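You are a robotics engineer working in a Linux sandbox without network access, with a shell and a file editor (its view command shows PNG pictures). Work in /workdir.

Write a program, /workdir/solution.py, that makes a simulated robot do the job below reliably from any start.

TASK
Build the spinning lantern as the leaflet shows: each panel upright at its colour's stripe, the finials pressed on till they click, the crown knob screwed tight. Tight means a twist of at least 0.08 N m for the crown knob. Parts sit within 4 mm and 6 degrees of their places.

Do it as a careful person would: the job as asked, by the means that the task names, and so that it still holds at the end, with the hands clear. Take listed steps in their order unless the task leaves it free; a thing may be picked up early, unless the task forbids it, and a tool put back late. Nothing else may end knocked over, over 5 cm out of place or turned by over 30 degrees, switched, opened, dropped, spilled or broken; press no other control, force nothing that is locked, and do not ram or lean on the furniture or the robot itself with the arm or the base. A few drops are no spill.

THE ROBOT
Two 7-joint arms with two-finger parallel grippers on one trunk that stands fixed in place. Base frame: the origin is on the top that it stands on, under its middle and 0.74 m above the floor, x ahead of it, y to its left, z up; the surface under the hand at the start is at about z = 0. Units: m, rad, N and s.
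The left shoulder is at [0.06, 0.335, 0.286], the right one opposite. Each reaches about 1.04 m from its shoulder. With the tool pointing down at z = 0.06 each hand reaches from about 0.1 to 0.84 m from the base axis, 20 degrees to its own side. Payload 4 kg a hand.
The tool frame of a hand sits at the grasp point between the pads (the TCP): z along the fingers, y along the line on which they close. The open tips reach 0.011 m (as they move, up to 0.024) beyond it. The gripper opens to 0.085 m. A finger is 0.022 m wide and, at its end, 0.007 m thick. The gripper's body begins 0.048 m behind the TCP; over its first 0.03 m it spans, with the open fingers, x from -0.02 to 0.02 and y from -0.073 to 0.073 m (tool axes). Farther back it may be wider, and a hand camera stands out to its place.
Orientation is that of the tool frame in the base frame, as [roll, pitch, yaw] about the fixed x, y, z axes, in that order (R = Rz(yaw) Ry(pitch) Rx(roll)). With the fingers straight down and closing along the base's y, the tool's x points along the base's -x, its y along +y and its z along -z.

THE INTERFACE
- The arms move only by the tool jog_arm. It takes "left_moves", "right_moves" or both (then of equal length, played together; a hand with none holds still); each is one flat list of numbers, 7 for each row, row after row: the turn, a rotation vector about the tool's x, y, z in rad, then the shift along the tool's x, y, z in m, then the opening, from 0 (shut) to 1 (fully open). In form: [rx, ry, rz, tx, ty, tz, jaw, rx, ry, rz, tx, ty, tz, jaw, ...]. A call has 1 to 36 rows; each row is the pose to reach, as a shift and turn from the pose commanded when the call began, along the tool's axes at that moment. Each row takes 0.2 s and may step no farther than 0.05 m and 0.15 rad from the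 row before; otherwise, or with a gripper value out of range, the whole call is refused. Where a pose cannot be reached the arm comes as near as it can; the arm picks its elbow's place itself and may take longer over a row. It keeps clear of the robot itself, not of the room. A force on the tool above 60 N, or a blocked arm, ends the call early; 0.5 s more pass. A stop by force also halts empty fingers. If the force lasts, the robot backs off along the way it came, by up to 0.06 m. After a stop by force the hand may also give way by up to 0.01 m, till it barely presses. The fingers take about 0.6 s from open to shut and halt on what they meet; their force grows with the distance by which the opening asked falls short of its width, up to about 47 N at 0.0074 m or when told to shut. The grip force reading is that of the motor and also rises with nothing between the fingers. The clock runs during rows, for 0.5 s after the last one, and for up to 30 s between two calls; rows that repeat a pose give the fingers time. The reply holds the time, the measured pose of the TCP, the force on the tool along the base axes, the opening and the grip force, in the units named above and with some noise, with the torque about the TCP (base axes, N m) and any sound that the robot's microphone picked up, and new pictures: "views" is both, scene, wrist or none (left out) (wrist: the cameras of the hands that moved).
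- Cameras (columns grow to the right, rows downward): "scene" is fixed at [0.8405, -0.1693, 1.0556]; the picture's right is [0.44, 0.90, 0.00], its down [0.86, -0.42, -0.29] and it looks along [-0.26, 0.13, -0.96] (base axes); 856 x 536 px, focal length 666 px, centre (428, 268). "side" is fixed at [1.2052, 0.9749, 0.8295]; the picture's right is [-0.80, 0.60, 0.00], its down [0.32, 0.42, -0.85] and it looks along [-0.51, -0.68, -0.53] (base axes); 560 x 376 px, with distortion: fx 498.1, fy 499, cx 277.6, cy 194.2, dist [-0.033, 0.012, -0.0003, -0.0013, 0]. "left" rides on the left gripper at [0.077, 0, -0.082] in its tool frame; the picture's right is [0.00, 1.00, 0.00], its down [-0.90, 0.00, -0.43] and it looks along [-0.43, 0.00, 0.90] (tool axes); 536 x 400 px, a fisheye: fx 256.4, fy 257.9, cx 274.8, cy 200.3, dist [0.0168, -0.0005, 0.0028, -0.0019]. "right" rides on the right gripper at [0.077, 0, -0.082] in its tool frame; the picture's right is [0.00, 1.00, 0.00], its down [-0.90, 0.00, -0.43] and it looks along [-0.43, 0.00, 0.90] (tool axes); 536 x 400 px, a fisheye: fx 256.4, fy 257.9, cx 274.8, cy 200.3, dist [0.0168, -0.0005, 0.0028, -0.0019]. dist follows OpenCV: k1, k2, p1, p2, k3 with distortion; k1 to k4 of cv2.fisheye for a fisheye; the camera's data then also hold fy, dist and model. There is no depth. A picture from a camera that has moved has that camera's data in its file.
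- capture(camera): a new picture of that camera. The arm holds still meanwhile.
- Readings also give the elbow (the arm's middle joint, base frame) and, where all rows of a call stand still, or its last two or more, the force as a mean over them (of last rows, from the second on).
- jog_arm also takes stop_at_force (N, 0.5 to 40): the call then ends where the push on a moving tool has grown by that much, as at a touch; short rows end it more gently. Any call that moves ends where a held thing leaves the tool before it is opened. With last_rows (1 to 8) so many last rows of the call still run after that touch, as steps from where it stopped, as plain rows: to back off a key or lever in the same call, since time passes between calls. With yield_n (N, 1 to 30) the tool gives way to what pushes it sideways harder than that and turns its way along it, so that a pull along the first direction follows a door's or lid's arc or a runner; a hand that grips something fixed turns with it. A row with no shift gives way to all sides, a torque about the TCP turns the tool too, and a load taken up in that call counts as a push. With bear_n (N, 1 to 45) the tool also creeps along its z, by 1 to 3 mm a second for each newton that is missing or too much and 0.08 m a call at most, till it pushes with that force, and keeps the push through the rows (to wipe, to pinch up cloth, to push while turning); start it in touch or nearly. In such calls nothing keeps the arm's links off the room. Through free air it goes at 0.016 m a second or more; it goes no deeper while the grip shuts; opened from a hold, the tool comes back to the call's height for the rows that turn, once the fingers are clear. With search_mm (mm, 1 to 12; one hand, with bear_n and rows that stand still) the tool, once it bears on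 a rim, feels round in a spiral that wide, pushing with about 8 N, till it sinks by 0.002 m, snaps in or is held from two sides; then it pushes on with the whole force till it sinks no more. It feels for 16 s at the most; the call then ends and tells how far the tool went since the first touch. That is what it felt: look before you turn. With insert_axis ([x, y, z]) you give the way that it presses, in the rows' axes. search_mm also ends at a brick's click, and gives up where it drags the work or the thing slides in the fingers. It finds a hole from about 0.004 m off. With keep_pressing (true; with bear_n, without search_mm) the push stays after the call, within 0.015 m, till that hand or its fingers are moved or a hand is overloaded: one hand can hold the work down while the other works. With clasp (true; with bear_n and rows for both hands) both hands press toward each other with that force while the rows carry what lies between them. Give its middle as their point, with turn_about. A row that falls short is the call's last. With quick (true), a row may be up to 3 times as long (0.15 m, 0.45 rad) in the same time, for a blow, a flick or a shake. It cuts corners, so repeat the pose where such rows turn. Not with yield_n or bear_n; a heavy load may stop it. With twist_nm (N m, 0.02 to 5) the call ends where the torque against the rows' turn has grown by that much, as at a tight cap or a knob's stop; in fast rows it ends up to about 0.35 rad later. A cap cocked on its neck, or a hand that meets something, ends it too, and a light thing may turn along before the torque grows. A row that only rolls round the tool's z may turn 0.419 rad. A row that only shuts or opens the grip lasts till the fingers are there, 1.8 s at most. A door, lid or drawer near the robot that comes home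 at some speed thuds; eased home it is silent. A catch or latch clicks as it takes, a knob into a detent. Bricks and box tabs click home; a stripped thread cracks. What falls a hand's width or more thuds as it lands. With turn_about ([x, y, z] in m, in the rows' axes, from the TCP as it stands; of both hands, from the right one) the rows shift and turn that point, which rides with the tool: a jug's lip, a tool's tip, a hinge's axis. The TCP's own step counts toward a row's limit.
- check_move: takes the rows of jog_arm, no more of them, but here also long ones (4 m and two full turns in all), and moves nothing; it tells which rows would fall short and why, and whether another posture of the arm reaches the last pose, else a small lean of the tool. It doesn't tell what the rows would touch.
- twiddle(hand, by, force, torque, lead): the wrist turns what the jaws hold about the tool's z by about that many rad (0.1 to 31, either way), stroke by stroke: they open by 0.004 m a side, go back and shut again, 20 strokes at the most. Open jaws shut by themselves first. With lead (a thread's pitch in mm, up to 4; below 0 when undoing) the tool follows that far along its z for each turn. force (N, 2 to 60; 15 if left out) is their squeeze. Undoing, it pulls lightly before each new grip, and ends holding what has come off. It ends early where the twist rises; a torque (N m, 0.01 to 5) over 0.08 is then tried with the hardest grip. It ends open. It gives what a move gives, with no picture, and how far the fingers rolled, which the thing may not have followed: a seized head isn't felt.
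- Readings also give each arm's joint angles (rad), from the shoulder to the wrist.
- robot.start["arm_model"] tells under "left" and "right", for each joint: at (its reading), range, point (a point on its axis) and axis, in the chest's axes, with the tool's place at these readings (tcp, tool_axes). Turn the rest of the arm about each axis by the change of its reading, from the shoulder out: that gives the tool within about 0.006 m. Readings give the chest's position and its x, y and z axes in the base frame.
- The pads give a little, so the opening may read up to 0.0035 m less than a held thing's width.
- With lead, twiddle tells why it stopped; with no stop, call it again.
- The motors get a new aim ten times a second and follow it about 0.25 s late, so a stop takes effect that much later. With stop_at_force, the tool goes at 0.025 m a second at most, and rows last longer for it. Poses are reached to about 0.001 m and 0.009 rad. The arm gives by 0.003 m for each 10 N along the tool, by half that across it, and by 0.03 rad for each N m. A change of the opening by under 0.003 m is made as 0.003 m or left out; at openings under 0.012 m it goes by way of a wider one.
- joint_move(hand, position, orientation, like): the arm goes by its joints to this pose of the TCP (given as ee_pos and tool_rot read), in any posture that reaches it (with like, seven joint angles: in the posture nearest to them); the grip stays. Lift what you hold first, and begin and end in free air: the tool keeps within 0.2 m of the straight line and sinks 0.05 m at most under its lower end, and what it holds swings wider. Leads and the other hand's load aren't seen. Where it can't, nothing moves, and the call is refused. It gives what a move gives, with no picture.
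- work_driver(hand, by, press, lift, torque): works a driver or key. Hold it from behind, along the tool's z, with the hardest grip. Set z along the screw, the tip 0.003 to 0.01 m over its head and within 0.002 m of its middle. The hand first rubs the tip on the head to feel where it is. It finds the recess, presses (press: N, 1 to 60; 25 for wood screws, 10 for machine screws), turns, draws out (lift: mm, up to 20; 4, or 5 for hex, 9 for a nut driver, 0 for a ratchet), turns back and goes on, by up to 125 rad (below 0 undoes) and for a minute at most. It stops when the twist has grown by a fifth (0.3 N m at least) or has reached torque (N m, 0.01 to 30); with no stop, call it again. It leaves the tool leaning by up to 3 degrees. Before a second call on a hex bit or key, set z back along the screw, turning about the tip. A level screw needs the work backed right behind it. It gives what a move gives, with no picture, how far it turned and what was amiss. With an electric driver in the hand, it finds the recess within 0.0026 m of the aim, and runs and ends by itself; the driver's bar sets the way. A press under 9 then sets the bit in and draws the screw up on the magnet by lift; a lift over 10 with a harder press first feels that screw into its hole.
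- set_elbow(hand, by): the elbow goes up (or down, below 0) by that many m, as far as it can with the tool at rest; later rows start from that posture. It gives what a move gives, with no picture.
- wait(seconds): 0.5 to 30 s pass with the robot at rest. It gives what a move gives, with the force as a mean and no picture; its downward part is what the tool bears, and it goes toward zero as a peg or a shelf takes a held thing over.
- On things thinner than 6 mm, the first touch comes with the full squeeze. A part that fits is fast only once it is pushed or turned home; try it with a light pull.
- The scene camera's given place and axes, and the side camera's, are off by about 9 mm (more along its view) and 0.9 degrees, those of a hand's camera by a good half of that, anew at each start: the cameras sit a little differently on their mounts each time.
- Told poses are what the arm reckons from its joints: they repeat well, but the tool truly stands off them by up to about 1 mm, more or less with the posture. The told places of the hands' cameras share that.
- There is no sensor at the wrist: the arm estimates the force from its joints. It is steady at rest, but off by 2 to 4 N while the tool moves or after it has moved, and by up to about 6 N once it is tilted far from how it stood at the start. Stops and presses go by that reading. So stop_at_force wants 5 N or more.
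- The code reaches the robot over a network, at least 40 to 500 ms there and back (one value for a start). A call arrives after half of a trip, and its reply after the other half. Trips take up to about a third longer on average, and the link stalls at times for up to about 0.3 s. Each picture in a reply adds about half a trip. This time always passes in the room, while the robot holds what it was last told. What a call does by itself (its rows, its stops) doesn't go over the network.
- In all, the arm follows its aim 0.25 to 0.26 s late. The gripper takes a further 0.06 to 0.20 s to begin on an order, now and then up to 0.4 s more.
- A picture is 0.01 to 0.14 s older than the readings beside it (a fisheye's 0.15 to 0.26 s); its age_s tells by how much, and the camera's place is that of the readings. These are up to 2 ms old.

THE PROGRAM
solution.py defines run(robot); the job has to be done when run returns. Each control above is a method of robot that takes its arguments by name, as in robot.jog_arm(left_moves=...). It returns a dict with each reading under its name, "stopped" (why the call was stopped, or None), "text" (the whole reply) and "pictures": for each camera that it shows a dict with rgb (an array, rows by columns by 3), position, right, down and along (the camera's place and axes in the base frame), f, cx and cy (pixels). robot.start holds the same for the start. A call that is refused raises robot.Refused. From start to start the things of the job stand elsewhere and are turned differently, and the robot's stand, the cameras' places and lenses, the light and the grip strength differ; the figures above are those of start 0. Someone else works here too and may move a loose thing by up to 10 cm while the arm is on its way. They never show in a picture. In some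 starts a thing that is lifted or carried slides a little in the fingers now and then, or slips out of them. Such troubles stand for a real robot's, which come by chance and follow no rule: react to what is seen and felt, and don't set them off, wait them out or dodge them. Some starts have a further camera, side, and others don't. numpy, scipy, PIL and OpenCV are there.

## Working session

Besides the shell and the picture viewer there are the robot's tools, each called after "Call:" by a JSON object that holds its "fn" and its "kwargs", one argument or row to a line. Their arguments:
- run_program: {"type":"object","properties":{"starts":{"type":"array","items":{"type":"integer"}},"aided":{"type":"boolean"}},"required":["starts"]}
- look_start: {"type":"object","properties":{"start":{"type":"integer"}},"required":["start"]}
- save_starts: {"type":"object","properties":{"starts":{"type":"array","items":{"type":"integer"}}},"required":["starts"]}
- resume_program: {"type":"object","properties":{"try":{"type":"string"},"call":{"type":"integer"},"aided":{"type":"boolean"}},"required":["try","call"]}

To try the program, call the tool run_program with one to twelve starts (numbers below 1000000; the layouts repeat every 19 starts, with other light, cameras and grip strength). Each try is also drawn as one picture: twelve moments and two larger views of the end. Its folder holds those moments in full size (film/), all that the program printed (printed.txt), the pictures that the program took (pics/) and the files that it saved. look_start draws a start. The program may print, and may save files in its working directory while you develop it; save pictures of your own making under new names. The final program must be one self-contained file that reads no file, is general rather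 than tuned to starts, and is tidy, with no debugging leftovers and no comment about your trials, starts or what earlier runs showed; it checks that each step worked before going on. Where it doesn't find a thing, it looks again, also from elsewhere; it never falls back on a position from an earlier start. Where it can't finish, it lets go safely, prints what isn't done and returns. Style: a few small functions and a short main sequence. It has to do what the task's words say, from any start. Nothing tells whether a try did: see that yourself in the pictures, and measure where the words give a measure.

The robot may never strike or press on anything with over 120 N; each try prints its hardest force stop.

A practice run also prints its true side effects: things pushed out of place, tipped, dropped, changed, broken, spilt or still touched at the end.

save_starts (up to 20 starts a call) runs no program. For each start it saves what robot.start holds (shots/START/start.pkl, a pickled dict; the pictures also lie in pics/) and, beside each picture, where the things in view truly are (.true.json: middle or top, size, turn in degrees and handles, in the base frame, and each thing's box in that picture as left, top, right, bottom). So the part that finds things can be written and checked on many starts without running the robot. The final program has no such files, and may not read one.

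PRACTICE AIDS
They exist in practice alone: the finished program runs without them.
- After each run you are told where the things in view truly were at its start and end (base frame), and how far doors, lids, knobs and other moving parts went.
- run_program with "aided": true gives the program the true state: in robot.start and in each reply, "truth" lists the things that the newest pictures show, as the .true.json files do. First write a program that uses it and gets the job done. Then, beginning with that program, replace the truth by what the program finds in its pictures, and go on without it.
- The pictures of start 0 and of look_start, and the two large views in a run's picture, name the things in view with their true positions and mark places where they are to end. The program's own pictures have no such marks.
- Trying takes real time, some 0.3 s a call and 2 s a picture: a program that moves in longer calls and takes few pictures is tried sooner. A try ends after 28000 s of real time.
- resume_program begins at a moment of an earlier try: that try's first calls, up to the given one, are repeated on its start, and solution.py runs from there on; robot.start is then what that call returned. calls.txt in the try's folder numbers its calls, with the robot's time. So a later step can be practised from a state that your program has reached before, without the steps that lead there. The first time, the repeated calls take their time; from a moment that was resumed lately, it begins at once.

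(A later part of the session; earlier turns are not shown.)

View /tmp/a.png

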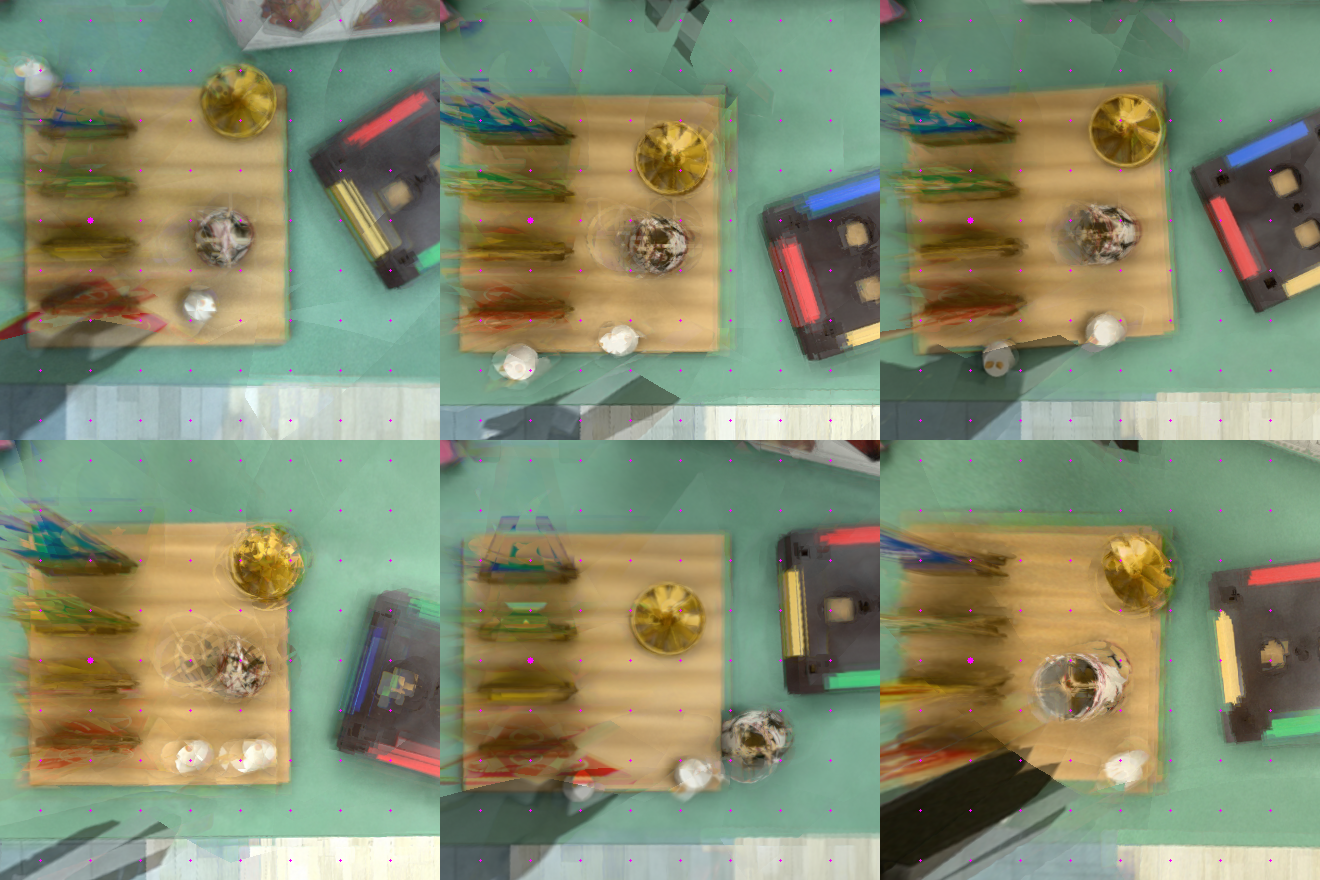

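```bash
cd /workdir && wc -l src/*.py && cat src/a_geom.py src/b_parts.py src/c_vision.py
```

```text
  133 src/a_geom.py
   67 src/b_parts.py
  168 src/c_vision.py
  105 src/c_zfind.py
  142 src/d_arm.py
  206 src/e_bench.py
  120 src/f_plan.py
  350 src/g_job.py
 1291 total
"""Builds the spinning lantern, step by step as its leaflet shows.

Every part is a few convex solids. Their outlines are fitted to the hand cameras' pictures, which
gives each part's pose where it lies, in the fingers and on the lantern.
"""
from contextlib import suppress
from itertools import product

import cv2
import numpy as np
from scipy.spatial import ConvexHull
from scipy.spatial.distance import cdist
from scipy.spatial.transform import Rotation

MM = 0.001
DEG = np.pi / 180
UP = np.array([0.0, 0.0, 1.0])


# ---------------------------------------------------------------- poses (4 x 4 matrices)

def unit(v):
    return v / (np.linalg.norm(v, axis=-1, keepdims=True) + 1e-12)


def shift(x=0.0, y=0.0, z=0.0):
    pose = np.eye(4)
    pose[:3, 3] = x, y, z
    return pose


def turn(x=0.0, y=0.0, z=0.0):
    pose = np.eye(4)
    pose[:3, :3] = Rotation.from_rotvec([x, y, z]).as_matrix()
    return pose


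def from_six(six):
    return shift(*six[:3]) @ turn(*six[3:])


def to_six(pose):
    return np.r_[pose[:3, 3], Rotation.from_matrix(pose[:3, :3]).as_rotvec()]


def inv(pose):
    return np.linalg.inv(pose)


def apply(pose, points):
    return np.asarray(points) @ pose[:3, :3].T + pose[:3, 3]


def yaw_of(pose):
    return np.arctan2(pose[1, 0] - pose[0, 1], pose[0, 0] + pose[1, 1])


def tilt_of(pose):
    return np.arccos(np.clip(pose[2, 2], -1, 1))


def wrap(angle, period=2 * np.pi):
    return (angle + period / 2) % period - period / 2


# ---------------------------------------------------------------- convex solids

class Solid:
    """A convex piece of one tint. Without a tint it only hides what is behind it."""

    def __init__(self, points, tint):
        self.points, self.tint = np.asarray(points, float), tint
        self.planes = np.unique(ConvexHull(self.points).equations.round(7), axis=0)

    def spans(self, height):
        return self.points[:, 2].min() <= height <= self.points[:, 2].max()

    def distance(self, points):
        """How far the points are outside, at least."""
        return (points @ self.planes[:, :3].T + self.planes[:, 3]).max(-1)

    def entry(self, eye, rays):
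        """How far each ray goes till it enters the solid (infinite if it misses)."""
        speed = rays @ self.planes[:, :3].T
        reach = -(self.planes[:, :3] @ eye + self.planes[:, 3]) / np.where(np.abs(speed) < 1e-9, 1e-9, speed)
        first = np.where(speed <= -1e-9, reach, -np.inf).max(1)
        last = np.where(speed > -1e-9, reach, np.inf).min(1)
        return np.where((first <= last) & (last > 0), first, np.inf)

    def rim(self, eye, spacing):
        """Points on the outline as seen from the eye, with the direction out of it."""
        rays = self.points - eye
        ahead = unit(rays.mean(0))
        across = np.linalg.svd(ahead[None])[2][1:]
        flat = rays @ across.T / np.maximum(rays @ ahead, 1e-3)[:, None]
        order = cv2.convexHull(flat.astype(np.float32), returnPoints=False).ravel()
        loop = self.points[np.r_[order, order[0]]]
        steps = np.linalg.norm(np.diff(unit(loop - eye), axis=0), axis=1) + 1e-9
        along = np.r_[0, np.cumsum(steps)]
        at = np.linspace(0, along[-1], max(12, int(along[-1] / spacing)), endpoint=False) + 1e-6
        side = np.searchsorted(along, at) - 1
        edge = loop[side + 1] - loop[side]
        points = loop[side] + edge * ((at - along[side]) / steps[side])[:, None]
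        out = unit(np.cross(points - eye, edge))
        return points, out * np.sign(-out @ ahead)[:, None]


def block(tint, x, y, z, pose=np.eye(4)):
    """A box between the given limits, in mm."""
    return Solid(apply(pose, np.array(np.meshgrid(x, y, z)).reshape(3, -1).T * MM), tint)


def lathe(tint, *profile, at=(0, 0)):
    """A turned solid from (radius, height) pairs, in mm."""
    ring = np.exp(2j * np.pi * np.arange(32) / 32)
    points = [np.c_[at[0] + r * ring.real, at[1] + r * ring.imag, np.full(32, z)] for r, z in profile]
    return Solid(np.vstack(points) * MM, tint)


def disc(tint, radius, low, high, at=(0, 0)):
    return lathe(tint, (radius, low), (radius, high), at=at)


def skin(solids, spacing=5 * MM):
    """Points strewn over the solids' faces."""
    points = []
    for solid in solids:
        for face in solid.points[ConvexHull(solid.points).simplices]:
            count = int(np.ptp(face, axis=0).max() / spacing) + 1
            shares = np.array([(a, b, count - a - b) for a in range(count + 1) for b in range(count + 1 - a)]) / count
            points.append(shares @ face)
    points = np.vstack(points)
    return points[np.unique((points / spacing).round(), axis=0, return_index=True)[1]]


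# ---------------------------------------------------------------- the parts (sizes in mm, origin under the middle)

class Part:
    """A kind of part.

    slices are the heights at which it is searched for and period the turn after which it looks the same (0 if it is round).
    It is gripped across width, with the finger tips at the height tips and told to close by squeeze more than that.
    rack is the height at which it waits in a rack, if it does, and lean how far it may be tilted where it waits.
    """

    def __init__(self, name, solids, slices, width=0, tips=0, squeeze=6, period=0, rack=None, lean=1):
        self.name, self.solids, self.slices = name, solids, np.array(slices) * MM
        self.width, self.tips, self.squeeze, self.period, self.lean = width * MM, tips * MM, squeeze * MM, period * DEG, lean
        self.racked, self.level = rack is not None, (5 if rack is None else rack) * MM
        self.bulk = Solid(np.vstack([solid.points for solid in solids]), None)
        self.size = np.ptp(self.bulk.points, axis=0)
        self.skin = skin(solids)


QUARTERS = [turn(z=k * np.pi / 2) for k in range(4)]
STRIPES = dict(zip(("yellow", "green", "blue", "red"), QUARTERS))
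CORNERS = [(55, 55), (-55, 55), (-55, -55), (55, -55)]


def panel(tint):
    faces = [block(kind, x, (-40.5, 40.5), z, side) for side in QUARTERS[::2] for kind, x, z in ((tint, (1.5, 1.55), (7, 99)), (None, (1.5, 2.2), (0, 24)))]
    solids = [block(None, (-1.5, 1.5), (-49, 49), (0, 104.95)), block(tint, (-1.5, 1.5), (-49, 49), (104.95, 105))] + faces
    return Part(tint + " panel", solids, [30, 85, 95, 104.98], width=3, tips=85, period=180, rack=8, lean=2)


PLINTH = Part("plinth", [block(None, (-78, 78), (-78, 78), (0, 25.9))] + [block(tint, (61, 75), (-42, 42), (25.9, 26), side) for tint, side in STRIPES.items()],
              [25.95], period=360, rack=0, lean=0.01)
LIGHT = Part("tea light", [disc("white", 15, 0, 21.5), lathe("gold", (2, 21.5), (3.3, 26), (0.5, 34))], [8, 20], width=30, tips=10, squeeze=4, lean=12)
SPINDLE = Part("spindle", [disc("steel", 5, 0, 59), disc("white", 8, 59, 62), lathe("steel", (2.5, 62), (2.5, 115), (1, 119))],
               [61], width=5, tips=68, rack=8, lean=2)
DRUM = Part("drum", [disc("white", 28.2, 0, 39.9), disc("dark", 26, 39.9, 39.95), disc("bright", 6.8, 39.95, 40), disc("dark", 3, 40, 40.05)],
            [20, 39.92], width=56, tips=22, squeeze=4, lean=5)
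VANE = Part("vane wheel", [disc("gold", 35.4, 0, 6.7), disc(None, 8, 0, 20.5), disc("dark", 2.9, 20.5, 20.55)], [4], width=16, tips=10, lean=3)
POST = Part("post", [block(None, (-5, 5), (-5, 5), (0, 16)), block("red", (-9, 9), (-9, 9), (16, 126.4)), lathe("gold", (3.4, 126.4), (3.4, 138.9), (1.8, 142.5))],
            [30, 75, 120, 135], width=18, tips=102, period=90, rack=10)
PANELS = {tint: panel(tint) for tint in ("blue", "green", "yellow", "red")}
ROOF = Part("roof frame", [disc("red", 12, 0, 20), disc("gold", 3, 20, 30)] + [disc("red", 11.5, 0, 6, at=corner) for corner in CORNERS]
            + [block("red", x, y, (0, 6), side) for side in QUARTERS for x, y in (((49.2, 60.8), (-55, 55)), ((0, 55), (-3.5, 3.5)))],
            [4], width=24, tips=9, period=90, lean=4)
FINIAL = Part("finial", [lathe("gold", (8, 0), (8, 13.8), (0.7, 22))], [7], width=16, tips=3)
KNOB = Part("crown knob", [disc("gold", 12.8, 0, 15), lathe("gold", (6, 15), (10.8, 25.5), (0.7, 37.5))], [10], width=25.6, tips=3)
KIT = {POST: 4, ROOF: 1, DRUM: 1, VANE: 1, **dict.fromkeys(PANELS.values(), 1), LIGHT: 2, SPINDLE: 1, KNOB: 1, FINIAL: 4}

# The hand without its fingers, in the tool frame.
HAND = [block(None, (-31, 31), (-43, 43), (-100, -63)), disc(None, 39, -150, -90), disc(None, 48, -360, -150),
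        block(None, (-62, -30), (-22, 22), (-118, -68)), block(None, (30, 96), (-18, 18), (-112, -76)), block(None, (30, 92), (-46, 46), (-200, -135))]


def finger_reach(gap):
    """How far the finger tips stand beyond the TCP; they swing forward as they close."""
    return 57.15 * MM * np.sqrt(1 - ((gap / 2 - 5 * MM) / (57.15 * MM)) ** 2) - 32.6 * MM


def fingers(gap):
    """Both fingers with their links, in the tool frame."""
    tip, pad = finger_reach(gap) / MM, gap / 2 / MM
    sections = ([(11, pad, pad + 7, tip), (11, pad, pad + 14, tip - 38)],
                [(14, pad + 1, pad + 22, tip - 35), (19.5, pad + 1, pad + 30, tip - 50), (19.5, 7, 63 + 0.25 * pad, -75)])
    return [Solid(apply(side, np.array([(x, y, z) for half, *ys, z in section for x in (-half, half) for y in ys]) * MM), None)
            for side in QUARTERS[::2] for section in sections]

# ---------------------------------------------------------------- pictures

GAMMA = 2.2
BLUR = 0.15  # pixels by which all edges of a picture may seem to lie farther in or out


def tint_score(tint, rgb):
    """How much of a tint the colours have; it steps down across an outline of that tint."""
    r, g, b = np.moveaxis(rgb + 12.0, -1, 0)
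    if tint == "red":
        return (r - g) / (r + g)
    if tint == "green":
        return (2 * g - r - b) / (2 * g + r + b) * 1.5
    if tint == "blue":
        return (2 * b - r - g) / (2 * b + r + g)
    if tint == "yellow":
        return (np.minimum(r, g) - b) / 255
    if tint == "gold":
        return (np.minimum(r, g) - b) / (np.minimum(r, g) + b)
    if tint == "white":
        least = np.minimum(np.minimum(r, g), b)
        return 0.6 * least / np.maximum(np.maximum(r, g), b) + 0.3 * np.log(least / 255)
    return np.log((r + g + b) / 765) / (2 if tint == "bright" else -2)


class View:
    """A picture with its camera's pose and lens."""

    def __init__(self, picture, pose):
        self.rgb, self.pose = picture["rgb"].astype(np.float32), pose
        self.focal = np.array([picture["f"], picture.get("fy", picture["f"])])
        self.centre = np.array([picture["cx"], picture["cy"]])
        self.fisheye = picture["dist"] if picture.get("model") == "fisheye" else None
        self.hands, self.blockers, self.likeness = [], [], {}

    def behind(self, things):
        """The view, with the hands and these things marked as hiding what is behind them."""
        self.blockers = self.hands + [(thing.part.solids, thing.pose) for thing in things]
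        return self

    def project(self, points):
        local = (points - self.pose[:3, 3]) @ self.pose[:3, :3]
        if self.fisheye is None:
            return local[..., :2] / local[..., 2:] * self.focal + self.centre
        off = np.hypot(local[..., 0], local[..., 1]) + 1e-12
        angle = np.arctan2(off, local[..., 2]).clip(0, 1.45)
        bent = angle * np.polyval(np.r_[self.fisheye[::-1], 1], angle ** 2)
        return local[..., :2] * (bent / off)[..., None] * self.focal + self.centre

    def shows(self, pixels, margin=3):
        height, width = self.rgb.shape[:2]
        inside = np.all((pixels > margin) & (pixels < [width - margin, height - margin]), axis=-1)
        if self.fisheye is not None:
            inside &= np.linalg.norm(pixels - self.centre, axis=-1) < 0.49 * width - margin
        return inside

    def colours(self, pixels):
        pixels = pixels.astype(np.float32)
        return cv2.remap(self.rgb, pixels[..., 0], pixels[..., 1], cv2.INTER_CUBIC, borderMode=cv2.BORDER_REPLICATE).clip(0, 255)


def outline(view, solids, pose):
    """The visible outline of a part: points in its own frame, their tints and their normals in the picture."""
    eye = apply(inv(pose), view.pose[:3, 3])
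    pixel = 1 / view.focal[0]
    rims = [(solid, *solid.rim(eye, 2.5 * pixel)) for solid in solids if solid.tint]
    owner = np.concatenate([[solids.index(solid)] * len(points) for solid, points, _ in rims])
    points, out = (np.vstack([rim[k] for rim in rims]) for k in (1, 2))
    palette = np.array([solid.tint or "" for solid in solids])
    tints = palette[owner]
    rays, depth = unit(points - eye), np.linalg.norm(points - eye, axis=1)
    outer = rays + 2 * pixel * out
    others = owner != np.arange(len(solids))[:, None]
    hidden = np.array([solid.entry(eye, rays) for solid in solids]) < depth - 0.4 * MM
    beside = np.where(others, [solid.entry(eye, outer) - 1e-7 * k for k, solid in enumerate(solids)], np.inf)
    crowded = (beside < depth - 2 * MM) & [solid.distance(points) > 0.2 * MM for solid in solids]
    alike = np.isfinite(beside.min(0)) & (palette[beside.argmin(0)] == tints)
    keep = ~(np.any(others & (hidden | crowded), axis=0) | alike)
    for blockers, where in view.blockers:
        local = inv(where) @ pose
        for solid in blockers:
            for probe in (rays - 2 * pixel * out, outer):
                keep &= solid.entry(apply(local, eye), probe @ local[:3, :3].T) > depth + 2 * MM
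    pixels = view.project(apply(pose, points))
    ahead = view.project(apply(pose, points + 0.1 * MM * np.cross(rays, out))) - pixels
    normals = unit(ahead[:, ::-1] * [1, -1])
    normals *= np.sign(np.sum(normals * (view.project(apply(pose, points + 0.1 * MM * out)) - pixels), 1))[:, None]
    keep &= view.shows(pixels)
    return points[keep], tints[keep], pixels[keep], normals[keep]


def find_edges(view, tints, pixels, normals, reach):
    """For each outline pixel, the offset along its normal to the best edge of its tint, and that edge's weight."""
    offsets = np.arange(-reach - 2.5, reach + 2.75, 0.5)
    line = pixels[:, None] + offsets[:, None] * normals[:, None]
    sideways = normals[:, None, ::-1] * [1, -1]
    colours = sum(view.colours(line + k * sideways) for k in (-1, 0, 1)) / 3
    scores = np.zeros(colours.shape[:2])
    for tint in set(tints):
        scores[tints == tint] = tint_score(tint, colours[tints == tint])
    contrast = scores[:, :-6] - scores[:, 6:]
    contrast[tints == "steel"] = np.abs(contrast[tints == "steel"])
    light = 255 * (colours / 255) ** GAMMA
    step = unit(light[:, :-6] - light[:, 6:])[:, 2:-2]
    rise = light[:, 2:-4] - light[:, 4:-2]
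    before, slope, after = (np.sum(rise[:, 2 + k:rise.shape[1] - 2 + k] * step, -1) for k in (-1, 0, 1))
    sharp = np.linalg.norm(colours[:, 4:-6] - colours[:, 6:-4], axis=-1)
    peak = (slope >= before) & (slope >= after) & (slope > 0)
    weight = np.clip(contrast[:, 2:-2] / 0.12, 0, 1) * np.clip(sharp / 8, 0, 1) * peak
    merit = weight * np.sqrt(np.clip(contrast[:, 2:-2], 0, 0.4)) / (1 + (offsets[5:-5] / reach) ** 2)
    best = np.arange(len(pixels)), merit.argmax(1)
    fine = 0.25 * (after - before)[best] / np.maximum((2 * slope - before - after)[best], 1e-6)
    return offsets[5:-5][best[1]] + fine.clip(-0.25, 0.25), weight[best]


class Fit:
    """A fitted pose, and the share of the outline that the pictures bear out."""

    def __init__(self, pose, support, count):
        self.pose, self.support, self.count = pose, support, count


def settle(views, solids, arrange, freedoms, reaches):
    """Finds the x, kept near 0, for which the outline at the pose arrange(x) lies on the pictures' edges."""
    x = np.zeros(freedoms)
    for reach in reaches:
        found = []
        for view in views:
            points, tints, pixels, normals = outline(view, solids, arrange(x))
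            if len(points):
                offsets, weights = find_edges(view, tints, pixels, normals, reach)
                found.append((view, points, normals, pixels + offsets[:, None] * normals, weights))
        if not found:
            return Fit(arrange(x), 0.0, 0)

        def misfit(pose):
            return np.concatenate([np.sum((v.project(apply(pose, p)) - goal) * n, 1) for v, p, n, goal, _ in found])

        weights = np.concatenate([f[4] for f in found])
        errors = misfit(arrange(x))
        slopes = np.array([misfit(arrange(x + 0.01 * axis)) - errors for axis in np.eye(freedoms)]).T / 0.01
        slopes, step = np.c_[slopes, np.full(len(errors), BLUR)], np.zeros(freedoms + 1)
        for scale in np.geomspace(reach, max(0.15 * reach, 0.4), 6):
            trust = weights / (1 + ((errors + slopes @ step) / scale) ** 2) ** 2 / max(1, 0.25 * reach) ** 2
            step = -np.linalg.solve(slopes.T * trust @ slopes + np.eye(freedoms + 1), slopes.T @ (trust * errors) + np.r_[x, 0])
        x += step[:-1]
    return Fit(arrange(x), float(np.mean(weights / (1 + misfit(arrange(x)) ** 4))), len(weights))


def fit(views, solids, start, slack, reaches=(8, 5, 3, 2, 2), frame=None):
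    """Fits a part's pose. slack tells how free it is along (mm) and about (degrees) the axes of frame, by default its own."""
    frame = start if frame is None else frame
    scale, local = np.asarray(slack) * np.repeat([MM, DEG], 3), inv(frame) @ start
    return settle(views, solids, lambda x: frame @ from_six(x * scale) @ local, 6, reaches)


def fit_camera(views, plinth):
    """Fits the plinth together with the camera's seat on the hand that took the views; gives both."""
    scale = np.r_[4 * MM, 4 * MM, 6 * MM, 0.6 * DEG, 0.6 * DEG, 0.6 * DEG, 10 * MM, 10 * MM, 5 * DEG]

    def arrange(x):
        x = x * scale
        for view in views:
            view.pose = view.tool @ MOUNT @ from_six(x[:6])
        return plinth @ shift(*x[6:8]) @ turn(z=x[8])

    return settle(views, PLINTH.solids, arrange, 9, (14, 12, 8, 6, 4, 3, 2, 2)), inv(views[0].tool) @ views[0].pose
```

```bash
cd /workdir && cat src/c_zfind.py src/d_arm.py
```

```text
# ---------------------------------------------------------------- searching

TABLE = np.array([[0.36, -0.56], [0.76, 0.64]])
CELL = 2 * MM
LIKENESS = {"red": (0.2, 0.4), "green": (0.2, 0.35), "blue": (0.1, 0.3), "yellow": (0.17, 0.32), "gold": (0.2, 0.4),
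            "white": (0.25, 0.45), "dark": (0.3, 0.55)}


class Thing:
    """A part, where it is, and the views that showed it there."""

    def __init__(self, part, pose, views=()):
        self.part, self.pose, self.views = part, pose, list(views)

    @property
    def middle(self):
        return apply(self.pose, (0, 0, 0.45 * self.part.size[2]))

    @property
    def skin(self):
        return apply(self.pose, self.part.skin)

    def covers(self, point):
        return self.part.bulk.distance(apply(inv(self.pose), point)) < 5 * MM


def around(point, radius):
    return np.asarray(point[:2]) + [[-radius], [radius]]


def tint_map(views, tint, points):
    """How like the tint a level grid of points looks, as a mean over the views that show it."""
    total, weight = 0.0, 1e-6
    for view in views:
        if tint not in view.likeness:
            view.likeness[tint] = np.interp(tint_score(tint, view.rgb), LIKENESS[tint], (0, 1)).astype(np.float32)
        coarse = cv2.resize(points, None, fx=0.25, fy=0.25, interpolation=cv2.INTER_AREA)
        pixels = view.project(coarse)
        trust = view.shows(pixels) / np.sum((coarse - view.pose[:3, 3]) ** 2, axis=-1)
        fine = cv2.resize(np.dstack([pixels, trust]).astype(np.float32), points.shape[1::-1])
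        total = total + fine[..., 2] * cv2.remap(view.likeness[tint], fine[..., 0], fine[..., 1], cv2.INTER_LINEAR)
        weight = weight + fine[..., 2]
    return total / weight


def stencil(part, height, tint, yaw):
    """The part's cross-section in that tint, less a band round it; it sums to zero."""
    half = int(np.hypot(*part.size[:2]) / 2 / CELL) + 6
    x, y = np.mgrid[-half:half + 1, -half:half + 1] * CELL
    points = apply(turn(z=-yaw), np.dstack([x, y, np.full_like(x, height)]))
    inside = np.any([solid.distance(points) < CELL / 3 for solid in part.solids if solid.tint == tint], axis=0)
    near, far = (cv2.dilate(inside.astype(np.uint8), cv2.getStructuringElement(cv2.MORPH_ELLIPSE, (size, size))) for size in (3, 9))
    return (inside / inside.sum() - (far - near) / np.sum(far - near)).astype(np.float32)


def likely_places(views, part, zone, count):
    """Rough upright poses where the pictures look most like the part, best first."""
    rows, columns = 4 * np.ceil((zone[1] - zone[0]) / (4 * CELL)).astype(int)
    x, y = np.mgrid[:rows, :columns] * CELL + zone[0][:, None, None]
    maps = {(height, tint): tint_map(views, tint, np.dstack([x, y, np.full_like(x, part.level + height)]))
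            for height in part.slices for tint in {solid.tint for solid in part.solids if solid.tint in LIKENESS and solid.spans(height)}}
    yaws = np.arange(0, part.period or 1e-3, (10 if part is PLINTH else 5) * DEG)
    scores = np.array([np.mean([cv2.filter2D(likeness, -1, stencil(part, *key, yaw), borderType=cv2.BORDER_REPLICATE)
                                for key, likeness in maps.items()], axis=0) for yaw in yaws])
    best, places = scores.max(0), []
    while len(places) < count and best.max() > 0.05:
        cell = np.unravel_index(best.argmax(), best.shape)
        places.append(shift(x[cell], y[cell], part.level) @ turn(z=yaws[scores[:, cell[0], cell[1]].argmax()]))
        best[np.hypot(x - x[cell], y - y[cell]) < 0.7 * part.size[:2].max()] = 0
    return places


def refit(views, part, pose, reaches=(8, 5, 3, 2, 2), rise=4, twist=20):
    """Fits a part that rests on something, in the nearest views that show it."""
    middle = Thing(part, pose).middle
    views = sorted((view for view in views if view.shows(view.project(middle))), key=lambda view: np.linalg.norm(view.pose[:3, 3] - middle))
    lean = part.lean if tilt_of(pose) < 1 else 0.5
    return fit(views[:4], part.solids, pose, (6, 6, 0.05 if part.racked else rise, lean, lean, twist), reaches, shift(*middle))


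def fit_at(views, part, place):
    """The best fit at a rough place; the small round parts may have toppled."""
    starts = [place]
    if part in (FINIAL, KNOB):
        starts += [place @ shift(z=part.width / 2) @ turn(z=way * DEG) @ turn(y=np.pi / 2) @ shift(z=-part.slices[0]) for way in range(0, 360, 45)]
    if part is POST:
        starts = [place @ turn(z=yaw * DEG) for yaw in (0, 30, 60)]
    if part in PANELS.values():
        starts = [place @ shift(x=aside * MM) @ turn(z=yaw * DEG) for aside in (-5, 0, 5) for yaw in (-12, 0, 12)]
    best = max((refit(views, part, start, (9, 6, 4, 3)) for start in starts), key=lambda found: found.support)
    return refit(views, part, best.pose, (4, 3, 2, 2))


def search(views, part, zone, known, count=1):
    """Up to count things of a kind, none of them where a known thing is."""
    places = [place for place in likely_places(views, part, zone, count + 20) if not any(thing.covers(Thing(part, place).middle) for thing in known)]
    things = []
    for found in sorted((fit_at(views, part, place) for place in places[:count + 4]), key=lambda found: -found.support):
        thing = Thing(part, found.pose, views)
        thing.support = found.support  #DBG
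        if found.support > 0.52 and found.count > 25 and not any(other.covers(thing.middle) for other in known + things):
            things.append(thing)
    return things[:count]


# ---------------------------------------------------------------- arms

WIDEST = 0.085
DOWN = turn(y=np.pi)
MOUNT = shift(0.077, 0, -0.0815) @ turn(y=-25.5 * DEG) @ turn(z=np.pi / 2)
UPPER_ARM, FOREARM, WRIST = 0.421, 0.314, 0.31
HULL = skin(HAND + fingers(WIDEST), 25 * MM)


def hand_pose(position, yaw):
    """The fingers straight down; at yaw 0 the camera is on the robot's side."""
    return shift(*position) @ turn(z=yaw) @ DOWN


def upright(pose):
    return hand_pose(pose[:3, 3], yaw_of(pose @ DOWN))


def raised(pose, height):
    return shift(z=height) @ pose


def apart(hand, other):
    """How much room there is between two hands."""
    return cdist(apply(hand, HULL), apply(other, HULL)).min()


class Arm:
    """One arm with its gripper and camera. aim is the pose that it was last told, bound how far to the right its wrist may go."""

    def __init__(self, robot, name, readings):
        self.robot, self.name, self.readings = robot, name, readings
        self.side = 1 if name == "left" else -1
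        self.shoulder = np.array([0.06, 0.335 * self.side, 0.286])
        self.rest, self.bound = hand_pose((0.45, 0.37 * self.side, 0.34), np.pi), -0.4
        self.camera, self.opening, self.load, self.heard = MOUNT, WIDEST, None, ""
        self.aim = self.pose

    def read(self, reply):
        """Takes in a reply, whose readings both arms share; gives why the call stopped, if it did."""
        self.reply = reply  #DBG
        self.readings.update(reply)
        self.heard += str(reply.get("heard") or "")
        return reply["stopped"] or ""

    @property
    def pose(self):
        return shift(*self.readings[self.name + "_ee_pos"]) @ turn(*Rotation.from_euler("xyz", self.readings[self.name + "_tool_rot"]).as_rotvec())

    @property
    def gap(self):
        return self.readings[self.name + "_finger_gap"]

    @property
    def held(self):
        """The load where it is now."""
        return Thing(self.load.part, self.pose @ self.load.pose)

    def posture(self, pose):
        """With the elbow up: the wrist's distance and bearing from the shoulder, its bend, and its twist from mid-travel."""
        span = apply(pose, (0, 0, -WRIST)) - self.shoulder
        stretch, bearing = np.linalg.norm(span), np.arctan2(span[1], span[0])
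        slope = np.arcsin(span[2] / stretch) - np.arccos(np.clip((stretch ** 2 + FOREARM ** 2 - UPPER_ARM ** 2) / (2 * stretch * FOREARM), -1, 1))
        forearm = np.array([np.cos(bearing), np.sin(bearing), np.tan(slope)]) * np.cos(slope) @ pose[:3, :3]
        return stretch, bearing, np.arccos(np.clip(forearm[2], -1, 1)), np.arctan2(forearm[1], forearm[0])

    def strain(self, pose):
        """0 for an easy pose, 10 and more for one at the arm's limits or with the wrist out of bounds."""
        stretch, _, bend, twist = self.posture(pose)
        return (np.interp(stretch, (0.35, 0.42, 0.66, 0.7, 0.722, 0.735, 0.9), (10, 0, 0, 0.3, 1.5, 10, 50))
                + np.interp(bend, (0.25, 0.5, 1.8, 1.95, 2.05), (10, 0, 0, 1, 10))
                + np.interp(abs(twist), (0, 1.6, 2.3, 2.55, 2.7), (0, 0.05, 0.25, 1, 10))
                + np.interp(self.bound - apply(pose, (0, 0, -WRIST))[1], (0, 0.04), (0, 10)))

    def play(self, poses, **options):
        """Runs through the poses; tells whether it stopped early."""
        rows = [np.r_[to_six(inv(self.aim) @ pose)[[3, 4, 5, 0, 1, 2]], self.opening / WIDEST] for pose in poses]
        reason = self.read(self.robot.jog_arm(**{self.name + "_moves": np.concatenate(rows).tolist()}, **options))
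        miss = to_six(inv(poses[-1]) @ self.pose)
        stopped = bool(reason) or np.linalg.norm(miss[:3]) > 12 * MM or np.linalg.norm(miss[3:]) > 4 * DEG
        if "row's line" in reason:
            line = [pose for first, last in zip([self.aim] + poses, poses) for pose in self.path(first, last, 0.3 * MM)]
            self.aim = min(line, key=lambda pose: np.linalg.norm((pose - self.pose)[:3, 3]))
        else:
            self.aim = self.pose if stopped else poses[-1]
        st(self, 'play%d %s' % (len(poses), {k: v for k, v in options.items() if k != 'insert_axis'} or ''), stopped and not reason)  #DBG
        return stopped

    def path(self, start, goal, step):
        """Poses along a straight line, with the wrist turning the way that stays within its travel."""
        change = np.subtract(self.posture(upright(goal)), self.posture(upright(start)))
        yaw = change[1] + change[3]
        lean = to_six(inv(start) @ turn(z=-yaw) @ goal)[3:]
        line = goal[:3, 3] - start[:3, 3]
        count = int(max(np.linalg.norm(line) / step, (abs(yaw) + np.linalg.norm(lean)) / 0.145)) + 1
        poses = []
        for part in np.arange(1, count + 1) / count:
            poses.append(turn(z=yaw * part) @ start @ turn(*lean * part))
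            poses[-1][:3, 3] = start[:3, 3] + line * part
        return poses

    def through(self, goals, step):
        """Poses from the aim through the goals, with a pause at each."""
        return [pose for start, goal in zip([self.aim, *goals], goals) for pose in self.path(start, goal, step) + [goal]]

    def follow(self, poses, **options):
        """Plays any number of poses; tells whether it stopped early."""
        return any(self.play(poses[first:first + 36], **options) for first in range(0, len(poses), 36))

    def move(self, *goals, step=0.045):
        """Goes through the goals in straight lines through free air, more gently with a load; tells whether it got there."""
        stopped = self.follow(self.through(goals, min(step, 0.025) if self.load else step))
        error = to_six(inv(self.aim) @ self.pose)
        self.aim = self.aim @ from_six(error * (1 if np.linalg.norm(error[:3]) > 1.5 * MM else 0.3))
        return not stopped

    def feel(self, *legs, force=8):
        """Goes down through the legs, each a goal and a step for each row, till it touches; tells whether it did."""
        poses = [self.aim]
        for goal, step in legs:
            if goal[2, 3] < poses[-1][2, 3]:
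                poses += self.path(poses[-1], goal, step)
        touched = self.follow(poses[1:], stop_at_force=force)
        lag = (self.pose - self.aim)[2, 3]
        if lag > 2.5 * MM:
            self.aim = raised(self.aim, lag)
        return touched or lag > 2.5 * MM

    def grip(self, opening):
        self.opening = float(np.clip(opening, 0, WIDEST))
        self.play([self.aim])

    def holds(self, part):
        return self.readings[self.name + "_gripper_force"] > 3 and 0.5 * part.width < self.gap < part.width + 1.5 * MM

    def snap(self):
        view = View(self.robot.capture(camera=self.name)["pictures"][self.name], self.pose @ self.camera)
        view.tool, view.hands = self.pose, [(fingers(self.gap), self.pose)]
        keep(self, view)  #DBG
        return view.behind([])
```

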